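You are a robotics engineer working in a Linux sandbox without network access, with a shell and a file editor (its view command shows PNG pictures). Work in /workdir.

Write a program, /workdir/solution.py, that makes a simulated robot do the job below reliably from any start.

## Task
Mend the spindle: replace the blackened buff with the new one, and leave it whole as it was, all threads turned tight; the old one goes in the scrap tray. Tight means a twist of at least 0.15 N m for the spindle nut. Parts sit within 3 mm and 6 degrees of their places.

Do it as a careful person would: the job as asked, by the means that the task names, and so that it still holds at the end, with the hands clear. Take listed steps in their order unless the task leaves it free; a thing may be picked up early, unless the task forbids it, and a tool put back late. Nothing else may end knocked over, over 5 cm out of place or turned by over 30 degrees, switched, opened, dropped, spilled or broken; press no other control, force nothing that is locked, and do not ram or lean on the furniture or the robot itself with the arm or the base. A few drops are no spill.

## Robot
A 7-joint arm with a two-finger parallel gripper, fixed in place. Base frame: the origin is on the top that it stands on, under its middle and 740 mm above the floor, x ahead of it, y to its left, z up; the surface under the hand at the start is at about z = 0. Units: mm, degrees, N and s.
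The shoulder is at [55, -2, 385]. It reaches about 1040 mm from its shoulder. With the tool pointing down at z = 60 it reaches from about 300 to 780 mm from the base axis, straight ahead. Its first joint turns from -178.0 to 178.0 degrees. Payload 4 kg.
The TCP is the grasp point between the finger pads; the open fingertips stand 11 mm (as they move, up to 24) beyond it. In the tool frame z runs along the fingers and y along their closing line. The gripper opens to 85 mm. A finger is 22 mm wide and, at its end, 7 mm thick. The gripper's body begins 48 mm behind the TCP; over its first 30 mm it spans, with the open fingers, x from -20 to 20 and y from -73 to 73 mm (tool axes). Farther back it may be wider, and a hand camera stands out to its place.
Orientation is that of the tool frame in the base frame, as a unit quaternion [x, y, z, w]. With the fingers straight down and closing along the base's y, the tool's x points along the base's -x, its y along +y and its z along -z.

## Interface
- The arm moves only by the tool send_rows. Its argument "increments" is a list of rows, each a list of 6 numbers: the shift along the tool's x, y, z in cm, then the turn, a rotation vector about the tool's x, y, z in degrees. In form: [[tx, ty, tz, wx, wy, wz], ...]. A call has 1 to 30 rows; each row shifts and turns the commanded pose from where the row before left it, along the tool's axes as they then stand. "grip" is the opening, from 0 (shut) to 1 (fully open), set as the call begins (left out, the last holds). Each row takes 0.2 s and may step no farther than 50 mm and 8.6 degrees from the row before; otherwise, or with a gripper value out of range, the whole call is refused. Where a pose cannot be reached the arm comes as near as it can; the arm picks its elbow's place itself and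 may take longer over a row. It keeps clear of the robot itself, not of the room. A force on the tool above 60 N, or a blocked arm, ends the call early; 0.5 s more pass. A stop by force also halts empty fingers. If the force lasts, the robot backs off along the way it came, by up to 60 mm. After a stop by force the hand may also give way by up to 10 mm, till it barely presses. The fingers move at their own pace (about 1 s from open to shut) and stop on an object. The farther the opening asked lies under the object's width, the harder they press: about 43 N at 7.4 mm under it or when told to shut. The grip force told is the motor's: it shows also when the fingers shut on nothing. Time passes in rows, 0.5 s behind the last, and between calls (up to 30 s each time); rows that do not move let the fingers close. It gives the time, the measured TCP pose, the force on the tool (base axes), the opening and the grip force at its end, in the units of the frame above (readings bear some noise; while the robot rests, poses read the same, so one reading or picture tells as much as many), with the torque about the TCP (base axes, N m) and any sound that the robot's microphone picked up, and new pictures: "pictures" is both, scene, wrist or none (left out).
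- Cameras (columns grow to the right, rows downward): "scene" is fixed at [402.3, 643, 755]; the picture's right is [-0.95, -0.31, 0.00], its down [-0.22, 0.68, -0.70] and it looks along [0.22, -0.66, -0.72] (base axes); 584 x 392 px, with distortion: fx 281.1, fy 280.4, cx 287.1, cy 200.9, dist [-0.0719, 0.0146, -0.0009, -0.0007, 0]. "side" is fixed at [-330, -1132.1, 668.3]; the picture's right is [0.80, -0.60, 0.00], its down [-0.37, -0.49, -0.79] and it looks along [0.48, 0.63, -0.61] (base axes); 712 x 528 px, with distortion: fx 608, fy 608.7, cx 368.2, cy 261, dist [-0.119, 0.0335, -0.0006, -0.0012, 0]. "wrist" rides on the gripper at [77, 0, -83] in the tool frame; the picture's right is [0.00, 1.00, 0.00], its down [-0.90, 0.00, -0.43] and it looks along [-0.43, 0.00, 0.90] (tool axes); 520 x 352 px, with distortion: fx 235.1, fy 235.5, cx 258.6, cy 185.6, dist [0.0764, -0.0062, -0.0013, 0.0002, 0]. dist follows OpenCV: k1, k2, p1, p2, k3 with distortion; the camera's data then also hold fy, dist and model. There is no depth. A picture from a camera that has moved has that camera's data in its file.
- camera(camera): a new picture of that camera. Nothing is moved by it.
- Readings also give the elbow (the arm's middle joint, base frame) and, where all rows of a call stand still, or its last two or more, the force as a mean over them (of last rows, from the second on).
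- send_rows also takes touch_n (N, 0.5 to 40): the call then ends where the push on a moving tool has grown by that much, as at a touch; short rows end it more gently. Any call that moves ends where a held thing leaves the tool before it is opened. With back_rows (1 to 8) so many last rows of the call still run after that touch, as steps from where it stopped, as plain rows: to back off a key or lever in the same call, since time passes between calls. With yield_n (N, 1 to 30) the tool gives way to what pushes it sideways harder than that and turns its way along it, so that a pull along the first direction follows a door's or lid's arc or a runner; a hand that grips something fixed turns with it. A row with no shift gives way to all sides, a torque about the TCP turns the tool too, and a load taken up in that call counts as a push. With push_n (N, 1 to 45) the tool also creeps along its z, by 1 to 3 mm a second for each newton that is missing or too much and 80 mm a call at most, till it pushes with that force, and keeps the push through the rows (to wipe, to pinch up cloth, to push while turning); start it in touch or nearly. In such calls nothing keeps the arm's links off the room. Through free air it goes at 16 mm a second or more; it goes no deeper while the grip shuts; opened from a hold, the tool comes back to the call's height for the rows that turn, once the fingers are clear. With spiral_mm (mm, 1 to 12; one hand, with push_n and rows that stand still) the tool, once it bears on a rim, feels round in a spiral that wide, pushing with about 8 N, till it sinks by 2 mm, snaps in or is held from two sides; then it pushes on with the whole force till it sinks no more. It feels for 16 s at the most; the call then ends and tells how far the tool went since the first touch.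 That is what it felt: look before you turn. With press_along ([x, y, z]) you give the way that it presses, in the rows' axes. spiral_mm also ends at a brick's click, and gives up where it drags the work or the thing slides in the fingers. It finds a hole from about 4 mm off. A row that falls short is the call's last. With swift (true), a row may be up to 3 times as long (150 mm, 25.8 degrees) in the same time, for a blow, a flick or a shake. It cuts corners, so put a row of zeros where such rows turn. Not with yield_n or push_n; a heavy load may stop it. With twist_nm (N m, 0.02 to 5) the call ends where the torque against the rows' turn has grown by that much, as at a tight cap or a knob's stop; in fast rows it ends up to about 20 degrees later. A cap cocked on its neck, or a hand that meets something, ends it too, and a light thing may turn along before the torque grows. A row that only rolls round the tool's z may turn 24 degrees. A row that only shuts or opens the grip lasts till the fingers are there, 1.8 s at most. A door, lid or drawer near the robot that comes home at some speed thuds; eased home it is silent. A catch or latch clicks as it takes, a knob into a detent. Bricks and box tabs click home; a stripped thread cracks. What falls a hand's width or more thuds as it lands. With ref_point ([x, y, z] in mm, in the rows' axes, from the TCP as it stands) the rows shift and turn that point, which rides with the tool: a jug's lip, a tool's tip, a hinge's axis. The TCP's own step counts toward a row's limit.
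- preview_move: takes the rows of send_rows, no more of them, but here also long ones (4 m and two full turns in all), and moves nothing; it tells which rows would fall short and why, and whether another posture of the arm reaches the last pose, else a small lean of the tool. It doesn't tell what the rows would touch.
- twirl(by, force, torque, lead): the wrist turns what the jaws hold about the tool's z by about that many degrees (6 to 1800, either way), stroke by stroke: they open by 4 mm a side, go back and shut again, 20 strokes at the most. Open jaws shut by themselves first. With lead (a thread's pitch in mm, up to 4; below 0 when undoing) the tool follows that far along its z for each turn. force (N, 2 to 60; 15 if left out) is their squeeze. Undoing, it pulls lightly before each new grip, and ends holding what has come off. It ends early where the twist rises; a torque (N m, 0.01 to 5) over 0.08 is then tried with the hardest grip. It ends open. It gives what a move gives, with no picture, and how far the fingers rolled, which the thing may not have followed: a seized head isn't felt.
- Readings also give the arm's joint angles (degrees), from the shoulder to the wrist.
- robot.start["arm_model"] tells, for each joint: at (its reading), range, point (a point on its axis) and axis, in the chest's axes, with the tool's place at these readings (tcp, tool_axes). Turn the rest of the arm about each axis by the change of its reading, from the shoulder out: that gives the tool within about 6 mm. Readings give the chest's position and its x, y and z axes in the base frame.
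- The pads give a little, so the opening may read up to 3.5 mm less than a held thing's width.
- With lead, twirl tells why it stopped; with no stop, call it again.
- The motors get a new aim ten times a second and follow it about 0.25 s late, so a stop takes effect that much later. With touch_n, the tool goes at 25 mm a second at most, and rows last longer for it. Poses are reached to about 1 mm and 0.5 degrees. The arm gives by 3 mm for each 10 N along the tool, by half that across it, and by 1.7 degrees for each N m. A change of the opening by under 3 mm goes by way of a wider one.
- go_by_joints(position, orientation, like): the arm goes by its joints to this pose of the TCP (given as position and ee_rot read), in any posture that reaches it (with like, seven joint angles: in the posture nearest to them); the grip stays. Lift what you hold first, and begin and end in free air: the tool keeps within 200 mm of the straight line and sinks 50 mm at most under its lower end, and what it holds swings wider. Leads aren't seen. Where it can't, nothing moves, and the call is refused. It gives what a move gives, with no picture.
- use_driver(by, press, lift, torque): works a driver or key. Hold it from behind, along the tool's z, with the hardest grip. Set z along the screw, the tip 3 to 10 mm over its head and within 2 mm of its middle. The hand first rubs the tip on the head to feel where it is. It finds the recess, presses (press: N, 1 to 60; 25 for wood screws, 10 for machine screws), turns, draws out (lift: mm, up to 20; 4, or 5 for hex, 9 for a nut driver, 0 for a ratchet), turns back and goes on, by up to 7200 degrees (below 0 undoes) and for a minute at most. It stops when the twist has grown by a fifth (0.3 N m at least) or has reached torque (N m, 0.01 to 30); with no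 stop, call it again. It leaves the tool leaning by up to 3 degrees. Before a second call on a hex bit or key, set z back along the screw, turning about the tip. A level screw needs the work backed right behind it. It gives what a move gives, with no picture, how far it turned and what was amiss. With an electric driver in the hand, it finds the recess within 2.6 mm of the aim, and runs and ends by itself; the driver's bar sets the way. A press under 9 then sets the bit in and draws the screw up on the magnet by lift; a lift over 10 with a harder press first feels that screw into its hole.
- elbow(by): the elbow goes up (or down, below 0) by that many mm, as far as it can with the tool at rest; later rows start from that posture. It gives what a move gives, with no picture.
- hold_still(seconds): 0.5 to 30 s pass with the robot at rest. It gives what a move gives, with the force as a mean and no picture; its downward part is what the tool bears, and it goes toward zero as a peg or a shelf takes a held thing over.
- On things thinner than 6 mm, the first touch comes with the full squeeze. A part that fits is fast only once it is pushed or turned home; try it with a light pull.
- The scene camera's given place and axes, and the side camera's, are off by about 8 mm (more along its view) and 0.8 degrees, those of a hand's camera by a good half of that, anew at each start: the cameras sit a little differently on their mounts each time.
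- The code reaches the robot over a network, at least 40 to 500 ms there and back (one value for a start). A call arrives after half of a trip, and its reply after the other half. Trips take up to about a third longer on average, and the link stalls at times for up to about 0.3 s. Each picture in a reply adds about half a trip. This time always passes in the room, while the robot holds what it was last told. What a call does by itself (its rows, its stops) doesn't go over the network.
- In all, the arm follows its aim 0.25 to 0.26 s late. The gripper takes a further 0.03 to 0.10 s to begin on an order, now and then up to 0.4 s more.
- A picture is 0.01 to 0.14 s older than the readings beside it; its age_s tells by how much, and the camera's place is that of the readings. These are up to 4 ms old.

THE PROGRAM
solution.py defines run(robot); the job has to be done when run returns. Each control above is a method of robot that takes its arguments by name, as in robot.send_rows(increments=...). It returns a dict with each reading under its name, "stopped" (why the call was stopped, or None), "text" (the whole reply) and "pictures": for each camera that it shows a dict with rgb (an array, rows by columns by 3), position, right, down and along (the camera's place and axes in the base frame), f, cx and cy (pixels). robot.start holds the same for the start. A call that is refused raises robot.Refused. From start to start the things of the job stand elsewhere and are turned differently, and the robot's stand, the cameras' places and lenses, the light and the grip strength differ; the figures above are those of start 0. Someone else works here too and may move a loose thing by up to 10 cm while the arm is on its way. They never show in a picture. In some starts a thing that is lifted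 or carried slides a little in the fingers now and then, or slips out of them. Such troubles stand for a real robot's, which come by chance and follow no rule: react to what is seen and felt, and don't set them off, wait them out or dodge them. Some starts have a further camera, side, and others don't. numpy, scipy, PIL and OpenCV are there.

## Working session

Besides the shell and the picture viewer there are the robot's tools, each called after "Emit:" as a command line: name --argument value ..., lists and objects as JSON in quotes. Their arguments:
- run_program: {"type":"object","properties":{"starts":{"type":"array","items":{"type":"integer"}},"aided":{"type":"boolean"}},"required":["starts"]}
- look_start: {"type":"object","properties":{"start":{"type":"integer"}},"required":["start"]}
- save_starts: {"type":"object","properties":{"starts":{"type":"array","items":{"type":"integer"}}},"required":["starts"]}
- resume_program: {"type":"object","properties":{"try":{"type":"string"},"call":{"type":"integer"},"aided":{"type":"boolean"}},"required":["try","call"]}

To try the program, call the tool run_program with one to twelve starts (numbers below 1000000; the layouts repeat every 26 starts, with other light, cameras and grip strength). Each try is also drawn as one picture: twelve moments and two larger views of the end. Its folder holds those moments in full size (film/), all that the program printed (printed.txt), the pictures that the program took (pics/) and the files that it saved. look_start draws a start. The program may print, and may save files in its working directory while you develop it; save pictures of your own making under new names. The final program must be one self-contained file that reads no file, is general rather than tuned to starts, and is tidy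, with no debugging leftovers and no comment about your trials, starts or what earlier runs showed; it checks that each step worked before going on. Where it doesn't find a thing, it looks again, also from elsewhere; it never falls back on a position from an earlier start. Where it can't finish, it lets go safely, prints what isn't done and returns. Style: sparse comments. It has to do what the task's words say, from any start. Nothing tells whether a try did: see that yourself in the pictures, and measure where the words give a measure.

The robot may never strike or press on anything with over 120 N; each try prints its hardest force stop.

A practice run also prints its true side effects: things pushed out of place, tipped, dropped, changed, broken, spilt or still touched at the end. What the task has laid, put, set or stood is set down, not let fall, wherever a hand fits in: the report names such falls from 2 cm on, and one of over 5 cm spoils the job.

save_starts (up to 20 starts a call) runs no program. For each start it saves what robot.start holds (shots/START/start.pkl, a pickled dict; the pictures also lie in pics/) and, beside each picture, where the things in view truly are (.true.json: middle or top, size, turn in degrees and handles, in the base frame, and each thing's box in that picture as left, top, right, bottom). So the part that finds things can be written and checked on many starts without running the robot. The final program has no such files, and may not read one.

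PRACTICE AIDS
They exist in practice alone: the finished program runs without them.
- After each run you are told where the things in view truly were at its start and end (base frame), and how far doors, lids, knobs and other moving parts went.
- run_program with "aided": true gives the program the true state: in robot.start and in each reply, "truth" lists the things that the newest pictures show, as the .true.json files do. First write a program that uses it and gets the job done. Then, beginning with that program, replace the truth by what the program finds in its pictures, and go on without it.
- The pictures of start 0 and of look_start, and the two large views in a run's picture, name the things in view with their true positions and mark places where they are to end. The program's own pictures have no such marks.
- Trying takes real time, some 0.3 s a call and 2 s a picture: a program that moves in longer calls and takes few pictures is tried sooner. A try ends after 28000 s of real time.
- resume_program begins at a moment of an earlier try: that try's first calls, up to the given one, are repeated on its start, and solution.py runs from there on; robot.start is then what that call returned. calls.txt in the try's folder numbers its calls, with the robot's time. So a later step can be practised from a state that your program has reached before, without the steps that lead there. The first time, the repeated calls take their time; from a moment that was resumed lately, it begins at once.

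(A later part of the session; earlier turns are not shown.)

View /tmp/a.png

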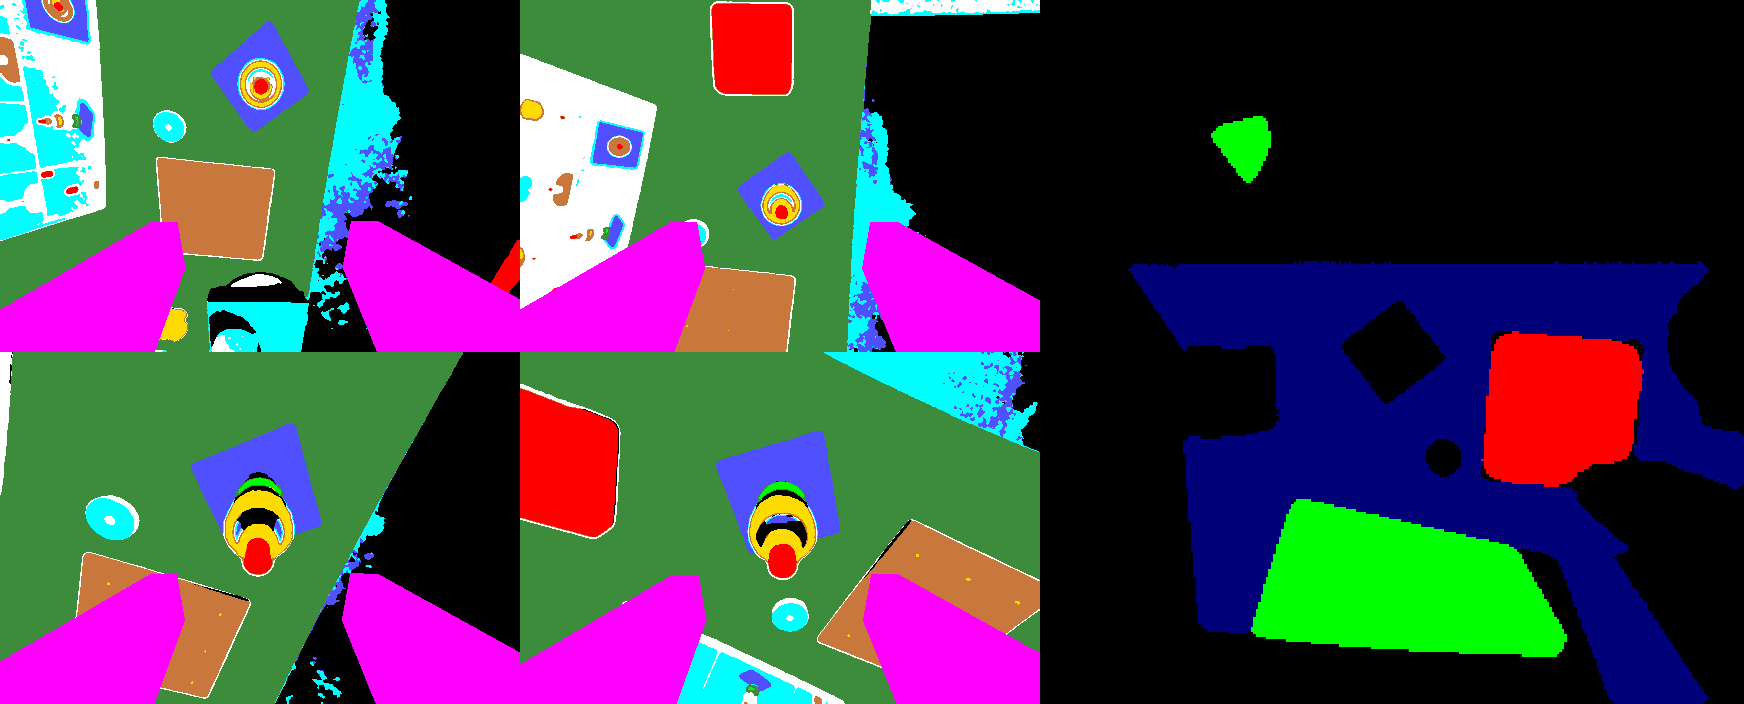

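```bash
cd /workdir && wc -l dev/src/*.py && cat dev/build.sh && cat dev/src/1_vision.py
```

```text
  250 dev/src/1_vision.py
  293 dev/src/2_find.py
  143 dev/src/3_arm.py
  633 dev/src/4_job.py
 1319 total
#!/bin/bash
# build.sh final | build.sh [INJECT [LAST]]
cd /workdir/dev; cat src/*.py > /workdir/solution.py
[ "$1" = final ] || sed "s/^INJECT = False; LAST = 99/INJECT = ${1:-False}; LAST = ${2:-99}/" wrap.py >> /workdir/solution.py
python3 -c "exec(open('/workdir/solution.py').read())" && wc -l /workdir/solution.py
"""Replaces the blackened buff on the polishing spindle. Units: mm, degrees, N, N m."""
from collections import namedtuple
from itertools import product

import cv2
import numpy as np
from scipy import ndimage
from scipy.optimize import least_squares, minimize
from scipy.spatial.transform import Rotation

UP = np.array([0.0, 0.0, 1.0])

# Colours as log(R/G), log(B/G), taken against the bench's own.
BENCH, WHITE, STEEL, BLUE, WOOD, YELLOW, RED, GREEN, DARK, PLATE, UNSEEN = range(11)
TINTS = {(0, 0): BENCH, (0.15, 0.02): WHITE, (0.125, 0.1): STEEL, (0.06, 0.16): BLUE, (0.31, -0.19): WOOD,
         (0.33, -0.52): YELLOW, (0.14, -0.38): YELLOW, (0.7, 0): RED, (-0.35, -0.1): GREEN}

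# width: where it is gripped; seat: its underside on the spindle; grip: TCP over its underside;
# face: inner radius, outer radius and height of the ring that shows its colour;
# rims, the edges seen from above, and profile, its outline: (radius, height).
Part = namedtuple("Part", "name width radius height seat grip colours face rims profile")
CAP = Part("cap", 18, 9, 20, 143, 26.5, (RED,), (0, 8, 12), ((8.8, 16),), ((9, 0), (9, 16), (5, 20)))
NUT = Part("nut", 27, 13.5, 15, 127, 25.7, (YELLOW,), (5.5, 12.5, 15),
           ((13.5, 15.4), (4.2, 15.4)), ((7.5, 0), (7.5, 4), (13.5, 4), (13.5, 15)))
FLANGE = Part("flange", 24, 20, 12, 114, 29.5, (BLUE, DARK), (7, 18, 6),
              ((20.3, 2.5), (11.7, 12.3), (5.8, 12.3)), ((20, 0), (20, 3), (12, 6), (12, 12)))
COTTON = Part("cotton wheel", 53, 27, 18, 96, 23.8, (YELLOW,), (7, 24, 18),
              ((27.1, 16.8), (5.3, 18)), ((27, 0), (27, 18)))
SPACER = Part("spacer", 24, 12, 14, 82, 26.4, (WHITE, STEEL, DARK), (6.5, 11, 14),
              ((12, 14), (5.5, 14)), ((12, 0), (12, 14)))
OLD_BUFF = Part("blackened buff", 52, 27, 16, 66, 23.0, (DARK,), (7, 24, 14),
                ((27.2, 13), (5.4, 14.3)), ((27, 0), (27, 15)))
BUFF = OLD_BUFF._replace(name="new buff", colours=(WHITE,))
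ONE_WAY = (CAP, NUT, FLANGE)
PLATE_HALF, PLATE_TOP = 60.0, 12.0
TRAY_HALF, TRAY_TOP = 65.0, 30.0
GROUNDS = {BENCH: 0.0, RED: 4.0, WOOD: 9.0, PLATE: 16.0}


def flat(p, z=0.0):
    return np.array([p[0], p[1], z], float)


def bearing(p):
    return np.degrees(np.arctan2(p[1], p[0]))


def towards(heading):
    a = np.radians(heading)
    return np.stack([np.cos(a), np.sin(a), np.zeros_like(a)], -1)


def ring(centre, radius, z, n=36):
    return flat(centre, z) + radius * towards(np.arange(n) * 360.0 / n)


def disc(radius):
    n = int(radius)
    return np.hypot(*np.mgrid[-n:n + 1, -n:n + 1]) <= radius


def apart(p, q):
    return np.linalg.norm((p - q)[..., :2], axis=-1)


def square(centre, half, yaw, z):
    return flat(centre, z) + half * np.sqrt(2) * towards(yaw + 45 + np.arange(4) * 90.0)


def outside_square(points, centre, half, yaw):
    return np.abs((points - centre) @ towards(yaw + np.array([0.0, 90.0])).T).max(-1) - half


def grid(centre, half, step, z):
    t = np.arange(-half, half + step / 2, step)
    return np.stack(np.broadcast_arrays(centre[0] + t[:, None], centre[1] + t[None], z), -1)


class Shot:
    """A picture, its colour classes and its camera; mount corrects the camera's given pose."""

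    def __init__(self, picture, mount=np.zeros(6), bench=None):
        self.picture = picture
        self.set_mount(mount)
        rgb = picture["rgb"].astype(np.float32)
        self.tone = cv2.GaussianBlur(rgb, (0, 0), 0.6) / 100
        self.redness = self.tone @ np.float32([1, -1.2, 0])
        log = np.log(cv2.GaussianBlur(rgb, (0, 0), 0.9) + 4)
        light, tint = log[..., 1], log[..., [0, 2]] - log[..., [1]]
        lit = light > 3.6
        if bench is None:
            bench = np.median(tint[lit & (tint[..., 0] <= np.percentile(tint[lit][:, 0], 12))], 0)
        for _ in range(3):
            alike = lit & (np.abs(tint - bench).max(-1) < 0.05)
            if alike.sum() > 3000:
                bench = np.median(tint[alike], 0)
        self.bench = bench
        self.blueness = self.tone @ np.float32([0, -2 * np.exp(bench[1]), 2])
        self.tint = (tint - bench).astype(np.float32)
        self.light = light - (np.median(light[alike]) if alike.any() else 4.5)
        nearest = np.linalg.norm(self.tint[:, :, None] - np.float32(list(TINTS)), axis=-1).argmin(-1)
        self.colour = np.uint8(list(TINTS.values()))[nearest]
        self.colour[(self.light < -0.85) & np.isin(self.colour, (WHITE, STEEL, BLUE, WOOD))] = DARK

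    def set_mount(self, mount):
        given = np.column_stack([self.picture[k] for k in ("right", "down", "along")])
        self.origin = self.picture["position"] + given @ mount[:3]
        self.axes = given @ Rotation.from_rotvec(mount[3:], degrees=True).as_matrix()

    def project(self, points):
        c = self.picture
        local = (np.asarray(points, float) - self.origin) @ self.axes
        depth = np.maximum(local[..., 2], 1e-3)
        x, y = np.clip(local[..., 0] / depth, -1.5, 1.5), np.clip(local[..., 1] / depth, -1.5, 1.5)
        k1, k2, p1, p2, k3 = c.get("dist", np.zeros(5))
        r2 = x * x + y * y
        gain = 1 + r2 * (k1 + r2 * (k2 + r2 * k3))
        u = c["f"] * (x * gain + 2 * p1 * x * y + p2 * (r2 + 2 * x * x)) + c["cx"]
        v = c.get("fy", c["f"]) * (y * gain + p1 * (r2 + 2 * y * y) + 2 * p2 * x * y) + c["cy"]
        return np.stack([u, v], -1)

    def on_plane(self, pixels, z):
        c = self.picture
        lens = np.array([[c["f"], 0, c["cx"]], [0, c.get("fy", c["f"]), c["cy"]], [0, 0, 1]])
        xy = cv2.undistortPoints(np.reshape(pixels, (-1, 1, 2)).astype(float), lens, np.array(c.get("dist", np.zeros(5))))
        rays = np.column_stack([xy[:, 0], np.ones(len(xy))]) @ self.axes.T
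        return self.origin + rays * ((z - self.origin[2]) / np.minimum(rays[:, 2], -1e-3))[:, None]

    def edgy(self):
        return np.hypot(*np.gradient(self.light)) > 0.07

    def pixels(self, points):
        u, v = np.rint(self.project(points)).astype(int).T
        return v.clip(0, self.colour.shape[0] - 1), u.clip(0, self.colour.shape[1] - 1)

    def covered(self, points):
        """The pixels within the convex outline of these points."""
        outline = cv2.convexHull(np.rint(16 * self.project(points)).astype(np.int32))
        return cv2.fillConvexPoly(np.zeros_like(self.colour), outline, 1, shift=4) > 0

    def hide(self, points):
        self.colour[self.covered(points)] = UNSEEN

    def colour_at(self, points):
        u, v = np.moveaxis(np.rint(self.project(points)).astype(int), -1, 0)
        rows, columns = self.colour.shape
        inside = (u >= 0) & (u < columns) & (v >= 0) & (v < rows)
        return np.where(inside, self.colour[v.clip(0, rows - 1), u.clip(0, columns - 1)], UNSEEN)

    def share(self, points, *colours):
        return np.isin(self.colour_at(points), colours).mean()

    def edges(self, image, points, tangents, reach):
        """Seeks the edge across each model point: its normal, its place along that, and its strength."""
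        pixels = self.project(points)
        normals = (self.project(points + tangents) - pixels)[:, ::-1] * [1, -1]
        normals /= np.linalg.norm(normals, axis=1, keepdims=True) + 1e-9
        steps = np.arange(-reach - 1, reach + 1.1, 0.5)
        u, v = np.moveaxis((pixels[:, None] + steps[:, None] * normals[:, None]).astype(np.float32), -1, 0)
        profile = np.atleast_3d(cv2.remap(image, u, v, cv2.INTER_CUBIC, borderMode=cv2.BORDER_REPLICATE))
        slope = np.linalg.norm(profile[:, 2:] - profile[:, :-2], axis=-1)
        k = (slope[:, 1:-1] * np.exp(-0.5 * (steps[2:-2] / reach) ** 2)).argmax(1) + 1
        before, peak, after = (slope[np.arange(len(k)), k + i] for i in (-1, 0, 1))
        shift = np.clip(0.5 * (after - before) / np.maximum(2 * peak - before - after, 1e-6), -1, 1)
        return normals, (normals * pixels).sum(1) + steps[k + 1] + 0.5 * shift, peak


def fit_edges(model, x, spread, reaches):
    """Fits x so that the outlines of model(x), each (shot, image, points, tangents, used), lie on edges.

    Returns x and the share of the outlines that found an edge."""
    start = x = np.array(x, float)
    for reach in reaches:
        found = []
        for shot, image, points, tangents, used in model(x):
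            normals, places, strength = shot.edges(image, points, tangents, reach)
            found.append((normals, places, np.minimum(strength / 0.05, 1) * used, used))

        def misses(y):
            return np.concatenate([(shot.project(points) * normals).sum(1) - places
                                   for (shot, _, points, _, _), (normals, places, _, _) in zip(model(y), found)])

        weights = np.concatenate([f[2] for f in found])
        x = least_squares(lambda y: np.r_[misses(y) * weights, 0.3 * (y - start) / spread], x,
                          loss="cauchy", f_scale=0.15 * reach + 0.1, max_nfev=12).x
    return x, ((np.abs(misses(x)) < 0.8) & (weights > 0.5)).sum() / max(sum(f[3].sum() for f in found), 1)


def spot_spindle(shot):
    """The likeliest red cap over a yellow wheel over a blue plate, with a score."""
    count, _, stats, middles = cv2.connectedComponentsWithStats((shot.colour == RED).astype(np.uint8))
    best = (0.0, None)
    for i in range(1, count):
        p = shot.on_plane(middles[i], CAP.seat + 11)[0]
        size = np.sqrt(stats[i, cv2.CC_STAT_AREA]) * np.linalg.norm(p - shot.origin) / shot.picture["f"]
        if 10 < size < 32 and 250 < np.hypot(*p[:2]) < 850:
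            wheel = shot.share(ring(p, 23, COTTON.seat + 15), YELLOW, WOOD)
            plate = shot.share(ring(p, 50, PLATE_TOP), BLUE)
            best = max(best, (wheel * plate, flat(p)), key=lambda b: b[0])
    return best


def plate_outline(centre, yaw):
    normals = np.repeat(towards(yaw + np.arange(4) * 90.0), 14, 0)
    tangents = np.cross(UP, normals)
    return flat(centre) + PLATE_HALF * normals + tangents * np.tile(np.linspace(-54, 54, 14), 4)[:, None], normals


def plate_match(shot, centre, yaw, margin=7):
    points, normals = plate_outline(centre, yaw)
    points = points + PLATE_TOP * UP
    return shot.share(points - margin * normals, BLUE) - shot.share(points + margin * normals, BLUE)


def plate_edges(shot, centre, yaw):
    points, normals = plate_outline(centre, yaw)
    near = ((shot.picture["position"] - points) * normals).sum(1) > 0
    points = points + np.where(near, 0, PLATE_TOP)[:, None] * UP
    clear = (shot.colour_at(points - 7 * normals) == BLUE) & (shot.colour_at(points + 7 * normals) == BENCH)
    return shot, shot.blueness, points, np.cross(UP, normals), clear


def fit_plate(shot, centre, yaw, reach):
    """The stand's middle and yaw within reach of centre, or None if too little of its plate shows."""
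    for step, half, turns in ((8, reach, (-24, -12, 0, 12, 24)), (3, 6, (-6, -3, 0, 3, 6)))[reach < 8:]:
        centre, yaw = max(((p, yaw + turn) for p in grid(centre, half, step, 0.0).reshape(-1, 3) for turn in turns),
                          key=lambda g: sum(plate_match(shot, *g, margin) for margin in (step, 2 * step)))
    x, quality = fit_edges(lambda x: [plate_edges(shot, x, x[2])], [*centre[:2], yaw], np.array([10, 10, 5]), (5, 3, 2))
    sides = plate_edges(shot, x, x[2])[4].reshape(2, 2, -1).sum((0, 2))
    return (flat(x), x[2]) if quality > 0.7 and sides.min() >= 5 and sides.sum() >= 16 else None


def calibrate(shots, centre):
    """Fits the spindle's axis and the hand camera's mount to the outlines of the cap and the plate."""
    def model(x):
        outlines = []
        for shot in shots:
            shot.set_mount(x[4:])
            normals = towards(np.arange(0, 360, 10.0))
            near = normals @ (shot.picture["position"] - flat(centre)) > 0
            points = flat(x, CAP.seat) + x[3] * normals + np.where(near, 0, CAP.rims[0][1])[:, None] * UP
            outlines += [plate_edges(shot, x, x[2]),
                         (shot, shot.redness, points, np.cross(UP, normals), np.ones(len(points), bool))]
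        return outlines

    yaw = max(np.arange(0, 90, 2.0), key=lambda yaw: sum(plate_match(shot, centre, yaw) for shot in shots))
    x, quality = fit_edges(model, [*centre[:2], yaw, CAP.radius, 0, 0, 0, 0, 0, 0],
                           np.array([20, 20, 10, 0.3, 4, 4, 4, 0.4, 0.4, 0.4]), (12, 8, 4, 2.5, 2))
    model(x)
    return flat(x), x[2], x[4:], quality
```

```bash
cd /workdir && cat dev/src/2_find.py
```

```text
Pose = namedtuple("Pose", "base axis")


def middle(part, pose):
    return pose.base + part.height / 2 * pose.axis


def lean(pose):
    return np.degrees(np.arccos(np.clip(pose.axis[2], -1, 1)))


def turned_over(part, pose):
    return Pose(pose.base + part.height * pose.axis, -pose.axis)


def circle(axis, count):
    first = np.cross(axis, (0.6, 0.48, 0.64))
    first /= np.linalg.norm(first)
    return towards(np.arange(count) * 360 / count)[:, :2] @ np.array([first, np.cross(axis, first)])


def body(part, pose):
    """Points on the part's outside, 20 for each circle of its profile."""
    out = circle(pose.axis, 20)
    return np.vstack([pose.base + radius * out + height * pose.axis for radius, height in part.profile])


def top_rims(shot, part, base):
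    """The top rims of an upright part; for the cap, whose top is a cone, its outline."""
    outlines = []
    for radius, height in part.rims:
        out = towards(np.linspace(0, 360, int(12 + 1.5 * radius), endpoint=False))
        near = (out @ (shot.origin - base) > 0) & (part is CAP)
        points = base + radius * out + np.where(near, 0, height)[:, None] * UP
        image = shot.redness if part is CAP else shot.tone
        outlines.append((shot, image, points, np.cross(UP, out), np.ones(len(points), bool)))
    return outlines


def fit_upright(shot, part, base):
    x, quality = fit_edges(lambda x: top_rims(shot, part, flat(x, base[2])), base[:2], 10, (3, 2))
    return Pose(flat(x, base[2]), UP), quality


def grounds_round(shot, part, place):
    """The heights of what the part may lie on, the likeliest first."""
    around = shot.colour_at(ring(place, part.radius + 9, 5))
    colours = sorted(GROUNDS, key=lambda colour: -(around == colour).sum())
    return [GROUNDS[colour] for colour in colours if colour == colours[0] or (around == colour).mean() > 0.12]


def candidates(shot, part, near, reach, allowed):
    """Up to four places where a patch of the part's colour and size shows, as (score, underside), best first."""
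    inner, outer, height = part.face
    step = 1.5
    cells = grid(near, reach + 45, step, height)
    mask = np.isin(shot.colour_at(cells), part.colours).astype(np.float32)
    t = np.arange(-30, 31) * step
    r = np.hypot(t[:, None], t[None])
    face, around = (r >= inner) & (r <= outer), (r >= part.radius + 6) & (r <= part.radius + 11)
    score = cv2.filter2D(mask, -1, face / face.sum() - around / around.sum())
    peaks = (score == ndimage.maximum_filter(score, 15)) & (score > 0.25) & (apart(cells, near) <= reach)
    found = []
    for i in map(tuple, np.argwhere(peaks)[np.argsort(-score[peaks])]):
        if len(found) < 4 and allowed(cells[i]) and all(apart(cells[i], p) > part.radius for _, p in found):
            ground = grounds_round(shot, part, cells[i])[0]
            found.append((score[i], flat(shot.on_plane(shot.project(cells[i]), ground + height)[0], ground)))
    return found


def find_upright(shot, part, found):
    """The pose of the part among the candidates if it stands level on its face."""
    fits = [(score, *fit_upright(shot, part, place)) for score, place in found]
    score, pose, quality = max(fits, key=lambda fit: fit[0] + fit[2], default=(0, None, 0))
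    return pose if quality > 0.6 and score + quality > 1.15 else None


def overlap(shots, part, place):
    """A function that tells, from 0 to 1, how well a pose near this place covers the part's colour."""
    views = []
    for shot in shots:
        size = shot.picture["f"] / np.linalg.norm(place - shot.origin)
        half = int((part.radius + 32) * size)
        corner = np.rint(shot.project(place + part.height / 2 * UP)) - half
        colour = cv2.warpAffine(shot.colour, np.c_[np.eye(2), -corner], (2 * half, 2 * half),
                                flags=cv2.INTER_NEAREST, borderValue=UNSEEN)
        views.append((shot, corner, np.isin(colour, part.colours), colour != UNSEEN, int(14 * size) + 1))

    def match(pose):
        points, shares = body(part, pose), []
        for shot, corner, coloured, seen, margin in views:
            pixels = np.rint(16 * (shot.project(points) - corner)).astype(np.int32)
            inside = np.zeros(seen.shape, np.uint8)
            for i in range(0, len(pixels) - 20, 20):
                cv2.fillConvexPoly(inside, cv2.convexHull(pixels[i:i + 40]), 1, shift=4)
            around = cv2.polylines(inside.copy(), [cv2.convexHull(pixels)], True, 1, margin, shift=4) > inside
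            inside = inside > 0
            area = max((inside & seen).sum(), 0.7 * inside.sum(), 1)
            shares.append((inside & coloured).sum() / (area + (around & coloured).sum()))
        return np.mean(shares)

    return match


def resting(part, place, slant, heading):
    """The pose with its middle over the place, its lowest point at that height, leaning toward the heading."""
    axis = np.cos(np.radians(slant)) * UP + np.sin(np.radians(slant)) * towards(heading)
    base = flat(place) - part.height / 2 * axis
    return Pose(base + (place[2] - body(part, Pose(base, axis))[:, 2].min()) * UP, axis)


def resting_poses(shots, part, place):
    """For each way that the part can rest, how well it then covers its colour and its pose, best first."""
    def pose(x):
        return resting(part, flat(x, place[2]), slant, x[2])

    match, fits = overlap(shots, part, place), []
    for slant in (0, min(380 / part.radius, 35), 90) + {NUT: (180,), FLANGE: (135, 180)}.get(part, ()):
        height = middle(part, pose(np.zeros(3)))[2]
        start = np.mean([s.on_plane(s.project(place + part.face[2] * UP), height)[0, :2] for s in shots], 0)
        best = max(np.arange(0, 360, 20.0), key=lambda turn: match(pose((*start, turn))))
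        for turn in (0, 180, 90, -90) if slant % 180 else (0,):
            x = np.array([*start, best + turn])
            fit = minimize(lambda x: -match(pose(x)), x, method="Nelder-Mead", options=dict(
                initial_simplex=np.vstack([x, x + np.diag([4, 4, 15])]), xatol=0.5, fatol=0.003, maxfev=50))
            fits.append((-fit.fun, pose(fit.x)))
    return sorted(fits, key=lambda fit: -fit[0])


def creases(shot, part, pose):
    """The part's circular edges, used as far as they can be seen."""
    out, bore = circle(pose.axis, 24), min(part.rims[-1][0], 5.8)
    rings = part.profile + ((bore, 0),) + ((bore, part.height),) * (part is not CAP)
    points = np.vstack([pose.base + radius * out + height * pose.axis for radius, height in rings])
    tangents = np.tile(np.cross(pose.axis, out), (len(rings), 1))
    ray = (shot.origin - pose.base) / np.linalg.norm(shot.origin - pose.base)
    way = (points - pose.base)[:, None] + np.array([1, 2, 4, 7, 11, 17, 25])[:, None] * ray
    along, (radii, heights) = way @ pose.axis, np.transpose(part.profile)
    hidden = np.linalg.norm(np.cross(way, pose.axis), axis=-1) < np.interp(along, heights, radii, 0, 0) - 0.2
    used = ~hidden.any(1) & (shot.colour_at(points) != UNSEEN) & (np.abs(tangents @ ray) < 0.97)
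    return shot, shot.tone, points, tangents, used


def fit_freely(shots, part, pose):
    def moved(x):
        axis = Rotation.from_rotvec(x[3:], degrees=True).apply(pose.axis)
        return Pose(middle(part, pose) + x[:3] - part.height / 2 * axis, axis)

    x, quality = fit_edges(lambda x: [creases(shot, part, moved(x)) for shot in shots], np.zeros(6),
                           np.array([4, 4, 0.7, 2.5, 2.5, 2.5]), (5, 3, 2, 1.5))
    return moved(x), quality


def find_tumbled(shots, part, place):
    """The pose, however the part lies, that best fits its edges and its colour in these pictures, or None."""
    grounds, guesses = grounds_round(shots[0], part, place), []
    for ground in grounds:
        base = flat(shots[0].on_plane(shots[0].project(place + part.face[2] * UP), ground + part.face[2])[0], ground)
        guesses += [fit_upright(shot, part, base + shift)[0] for shot in shots for shift in ring((0, 0), 3, 0, 3)]
    guesses += [pose for _, pose in resting_poses(shots, part, place)]
    match = overlap(shots, part, place)
    pose, quality = max((fit_freely(shots, part, guess) for guess in guesses), key=lambda fit: fit[1] + match(fit[0]))
    if quality + match(pose) < 1.1:
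        return None
    if lean(pose) > 90 and part not in ONE_WAY:
        pose = turned_over(part, pose)
    slant = 90 * round(lean(pose) / 90)
    settled = min((resting(part, flat(middle(part, pose), z), slant, bearing(pose.axis)) for z in grounds),
                  key=lambda other: abs(middle(part, other) - middle(part, pose))[2])
    if (abs(lean(pose) - slant) > (22 if len(grounds) == 1 else 5 + 60 / part.radius)
            or abs(middle(part, settled) - middle(part, pose))[2] > 4.5):
        return pose
    return settled if slant else fit_upright(shots[0], part, settled.base)[0]


Tray = namedtuple("Tray", "centre yaw")


def find_tray(shot):
    """The largest red square that shows whole, or None."""
    mask = cv2.morphologyEx((shot.colour == RED).astype(np.uint8), cv2.MORPH_OPEN, np.ones((3, 3)))
    for outline in sorted(cv2.findContours(mask, cv2.RETR_EXTERNAL, cv2.CHAIN_APPROX_NONE)[0], key=len)[::-1][:3]:
        centre, size, yaw = cv2.minAreaRect(shot.on_plane(outline, 28)[:, :2].astype(np.float32))
        if 112 < min(size) and max(size) < 155:
            return Tray(flat(centre), yaw)
    return None


def orientation(heading, tilt=0.0):
    """Tool axes with x along the heading and the fingers leaning from straight down toward it."""
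    ahead, t = towards(heading), np.radians(tilt)
    x, z = np.cos(t) * ahead + np.sin(t) * UP, np.sin(t) * ahead - np.cos(t) * UP
    return np.column_stack([x, np.cross(z, x), z])


def fingertip(gap):
    """How far the fingertips stand beyond the TCP."""
    return np.sqrt(56.8 ** 2 - (gap / 2 - 5.4) ** 2) - 32


def grip_point(part, pose, heading, tilt, width):
    """Where the TCP goes so that the pads cover most of the part and keep off the ground."""
    centre, depth = middle(part, pose), part.height / 2 - part.grip + fingertip(part.width)
    if part is FLANGE and width > part.width:
        centre, depth = pose.base + 1.5 * pose.axis, 9
    elif abs(pose.axis[2]) < 0.5:
        depth = min(part.radius - 1.5, 11)
    sink = 11 * abs(np.sin(np.radians(tilt)))
    tip = centre + (sink - depth) * UP + np.clip(0.27 * tilt, -9, 9) * towards(heading)
    return tip - fingertip(width) * orientation(heading, tilt)[:, 2]


def finger_points(gap):
    section = ((0, 0), (7, 0), (10, 12), (14, 24), (20, 37))
    return np.array([(x, side * (gap / 2 + y), fingertip(gap) - back)
                     for x in (-11, 0, 11) for side in (-1, 1) for y, back in section])


def finger_corners(gap, side):
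    half, tip = gap / 2, fingertip(gap) + 2
    section = ((half - 2, tip), (half + 10, tip), (half + 36, -35), (half + 36, -55), (half - 4, -55))
    return np.array([(x, side * y, z) for x in (-14, 14) for y, z in section])


# Points on the hand's body, its camera and the wrist; and round the fingers with what they hold.
HAND = np.vstack([[(x, y * w, z) for x in (-20, 20) for y in np.linspace(-1, 1, 7) for w, z in ((60, -20), (73, -48))],
                  [(x, y, z) for x, z in ((55, -62), (100, -75), (100, -110)) for y in (-40, -20, 0, 20, 40)],
                  *[ring((0, 0), r, z, 12) for r, z in ((42, -85), (48, -140), (55, -200), (60, -260), (65, -320))]])
FINGERS = np.vstack([ring((0, 0), 28, 28, 12), [(0, y, 22) for y in (-48, 0, 48)]])


def hull(mask):
    outline = cv2.convexHull(np.argwhere(mask)[:, ::-1].astype(np.int32))
    return cv2.fillConvexPoly(np.zeros(mask.shape, np.uint8), outline, 1) > 0


class Worktop:
    """A map from above: the bare bench, its edge, and what stands tall."""

    STEP, HALF = 4.0, 560

    def __init__(self, shots, spindle, shoulder):
        self.spindle, self.shoulder = spindle, shoulder
        self.cells = grid(spindle, self.HALF, self.STEP, 0.0)
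        seen = np.array([shot.colour_at(self.cells) for shot in shots])
        bare, wood = (seen == BENCH).any(0), (seen == WOOD).any(0)
        pale = ndimage.binary_opening((seen == WHITE).any(0) & ~bare & ~wood, disc(2))
        labels, count = ndimage.label(ndimage.binary_closing(pale, disc(1)))
        tall = np.zeros(bare.shape, bool)
        for i in range(1, count + 1):
            if (labels == i).sum() * self.STEP ** 2 > 75 ** 2:
                tall |= hull(labels == i)
        self.bare = ndimage.binary_opening(~ndimage.binary_opening(~bare, disc(1)), disc(2)) & ~tall
        labels = ndimage.label(self.bare)[0]
        bench = hull(labels == np.bincount(labels[labels > 0]).argmax())
        self.from_tall = self.distance(~tall) - self.distance(tall)
        self.from_edge = self.distance(bench)
        self.from_board = self.distance(~ndimage.binary_opening(wood & ~bare & ~tall, disc(8)))

    def distance(self, mask):
        return ndimage.distance_transform_edt(mask) * self.STEP if not mask.all() else np.full(mask.shape, 1e3)

    def at(self, layer, points):
        index = np.rint((np.asarray(points)[..., :2] - self.cells[0, 0, :2]) / self.STEP).astype(int)
        index = index.clip(0, len(layer) - 1)
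        return layer[index[..., 0], index[..., 1]]

    def within(self, centre, radius):
        return apart(self.cells, centre) < radius

    def clearance(self, points):
        """How far the points stay from the leaflet, which leans back, and from the spindle."""
        leaflet = np.where(points[:, 2] < 290, self.at(self.from_tall, points) + 0.45 * points[:, 2], 1e3)
        beside = apart(points, self.spindle) - np.where(points[:, 2] < 125, 27, 14)
        return np.minimum(leaflet, np.maximum(beside, points[:, 2] - 163)).min()

    def spots(self, part, others):
        """Free places for the part, best first; others are the (place, radius) of what lies about."""
        free = self.bare.copy()
        for place, radius in others:
            free &= ~self.within(place, radius)
        room = self.distance(free) - part.radius
        away = np.linalg.norm(self.cells - self.spindle, axis=-1)
        reach = apart(self.cells, self.shoulder)
        cost = (away + 8 * np.maximum(40 - room, 0) + 4 * np.maximum(135 - away, 0)
                + 4 * np.maximum(90 - self.from_tall, 0) + 2 * np.maximum(100 - self.from_edge, 0))
        usable = ((room > 24) & (away > 112) & (self.from_tall > 60) & (self.from_edge > 45)
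                  & (reach > 340) & (reach < 695))
        for spot in self.cells[usable][np.argsort(cost[usable])]:
            if self.at(self.from_tall, np.linspace(self.spindle, spot, 12)).min() > 40:
                yield spot
```

```bash
cd /workdir && cat dev/src/3_arm.py
```

```text
class Failed(Exception):
    """The job cannot go on."""


class Slipped(Exception):
    """What the fingers held has left them."""


def wrap(angle):
    return (angle + 180) % 360 - 180


def angles(axes):
    heading = bearing(axes[:, 1]) + 90
    return heading, np.degrees(np.arctan2(axes[2, 0], axes[:, 0] @ towards(heading)))


class Arm:
    """Moves by rows, keeping track of the commanded pose."""

    STILL = [0.0] * 6

    def __init__(self, robot):
        self.robot = robot
        self.held, self.width = None, 0.0
        self.heard = ""
        self.note(robot.start)
        self.aim, self.aim_axes = self.p, self.axes
        model = robot.start["arm_model"]
        shoulder, elbow, wrist = (np.array(model["point"][i]) for i in (1, 3, 5))
        self.shoulder = np.array(robot.start["chest position"]) + shoulder @ np.array(robot.start["chest axes"])
        self.upper, self.fore = np.linalg.norm(elbow - shoulder), np.linalg.norm(wrist - elbow)
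        self.hand = np.linalg.norm(model["tcp"] - wrist)

    def note(self, reply):
        self.reply = reply
        self.p = np.array(reply["position"], float)
        self.axes = Rotation.from_quat(reply["ee_rot"]).as_matrix()
        self.gap = reply["finger_gap"]
        self.force = np.array(reply.get("mean force", reply["force"]), float)
        self.twist = reply["ft_torque"][2]
        self.stopped = reply.get("stopped") or next((key for key in reply if "out of reach" in key), None)
        self.heard += str(reply.get("heard", ""))

    def reaches(self, p, axes):
        """Whether the pose can be had with the elbow up and the wrist neither straight nor at its stops."""
        wrist = p - self.hand * axes[:, 2] - self.shoulder
        far, span = np.linalg.norm(wrist), self.upper + self.fore
        if not 0.37 * span < far < span - 15:
            return False
        bend = np.arccos((far ** 2 + self.fore ** 2 - self.upper ** 2) / (2 * far * self.fore))
        slope, ahead = np.arcsin(wrist[2] / far) - bend, towards(bearing(wrist))
        along = axes[:, 2] @ (np.cos(slope) * ahead + np.sin(slope) * UP)
        inward = axes[:, 2] @ (np.sin(slope) * ahead - np.cos(slope) * UP)
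        return -0.33 < along < 0.93 and inward > 0.05

    def send(self, rows, gap=None, pictures="none", **options):
        if gap is not None:
            options["grip"] = float(np.clip(gap / 85, 0, 1))
        while rows:
            part, rows = np.array(rows[:30], float), rows[30:]
            self.note(self.robot.send_rows(increments=part.tolist(), pictures="none" if rows else pictures, **options))
            start = self.aim
            for row in part:
                self.aim = self.aim + self.aim_axes @ row[:3] * 10
                self.aim_axes = self.aim_axes @ Rotation.from_rotvec(row[3:], degrees=True).as_matrix()
            if self.stopped:
                way = self.aim - start
                if "row's line" in self.stopped and way.any() and not np.round(part[:, 3:], 1).any():
                    self.aim = start + way * ((self.p - start) @ way) / (way @ way)
                else:
                    self.adopt_pose()
                break
        if self.held and (self.gap < self.width - 5 or "left the tool" in (self.stopped or "")):
            raise Slipped(self.held.name)

    def adopt_pose(self):
        self.aim, self.aim_axes = self.p, self.axes

    def poses(self, start, end, step=45):
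        """The poses between two (place, heading, tilt); the wrist turns the way that does not wind it up."""
        (p0, h0, t0), (p1, h1, t1) = start, end
        h1 = h0 + wrap(bearing(p1) - bearing(p0)) + wrap(h1 - bearing(p1)) - wrap(h0 - bearing(p0))
        count = int(max(np.linalg.norm(p1 - p0) / step, np.hypot(h1 - h0, t1 - t0) / 7.8)) + 1
        return [(p0 + s * (p1 - p0), orientation(h0 + s * (h1 - h0), t0 + s * (t1 - t0)))
                for s in np.arange(1, count + 1) / count]

    def go(self, p, heading=None, tilt=0.0, step=45, first=0, still=0, **options):
        """Goes straight to p; first and still are the rows of rest before and after."""
        here, here_axes = self.aim, self.aim_axes
        if heading is None:
            count = int(np.linalg.norm(p - here) / step) + 1
            rows = [[*((p - here) @ here_axes / 10 / count), 0, 0, 0]] * count
        else:
            rows, now = [], angles(here_axes)
            askew = Rotation.from_matrix(here_axes.T @ orientation(*now)).as_rotvec(degrees=True)
            if np.linalg.norm(askew) > 0.7:
                count = int(np.linalg.norm(askew) / 8) + 1
                rows, here_axes = [[0, 0, 0, *(askew / count)]] * count, orientation(*now)
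            for place, axes in self.poses((here, *now), (p, heading, tilt), step):
                rows.append([*((place - here) @ here_axes / 10),
                             *Rotation.from_matrix(here_axes.T @ axes).as_rotvec(degrees=True)])
                here, here_axes = place, axes
        self.send([self.STILL] * first + rows + [self.STILL] * still, **options)

    def go_z(self, z, **options):
        self.go(flat(self.aim, z), **options)

    def go_exactly(self, p, heading, tilt=0.0, **options):
        for _ in range(3):
            self.go(p, heading, tilt, step=20, still=2, **options)
            miss, turn = self.p - self.aim, Rotation.from_matrix(self.aim_axes.T @ self.axes).as_rotvec()
            if np.linalg.norm(miss * [1, 1, 0.6]) < 0.9 and np.linalg.norm(turn) < np.radians(0.8):
                return
            self.aim = self.aim + 0.7 * miss
            self.aim_axes = self.aim_axes @ Rotation.from_rotvec(0.7 * turn).as_matrix()

    def set_gap(self, gap, **options):
        self.send([self.STILL], gap, **options)

    def roll(self, turn, lift=0.0, rise=0.0, gap=None, **options):
        """Sets the grip, shifts up by lift, then turns clockwise as seen from above while going up by rise."""
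        count = int(abs(turn) / 8.2) + 1
        rows = [self.STILL] * (gap is not None) + [[0, 0, -lift / 10, 0, 0, 0]]
        self.send(rows + [[0, 0, -rise / 10 / count, 0, 0, turn / count]] * count, gap, **options)

    def feel_for_hole(self, width):
        self.send([self.STILL] * 3, push_n=8, spiral_mm=width, press_along=(-UP @ self.axes).tolist())
        self.adopt_pose()

    def tidy_posture(self):
        """Brings the elbow back up and undoes a flipped wrist; call it in free air."""
        q = self.reply["joint angles"]
        if q[5] < 0 or abs(q[4]) > 100:
            self.go_z(max(self.aim[2], 330))
            self.note(self.robot.go_by_joints(position=self.p.tolist(), orientation=list(self.reply["ee_rot"]),
                                              like=[float(bearing(self.p)), 40, 0, 67, 0, 73, 0]))
            self.adopt_pose()
        elif abs(q[2] + 0.23 * wrap(angles(self.axes)[0] - bearing(self.p))) > 30:
            self.note(self.robot.elbow(by=200))
            self.adopt_pose()
```

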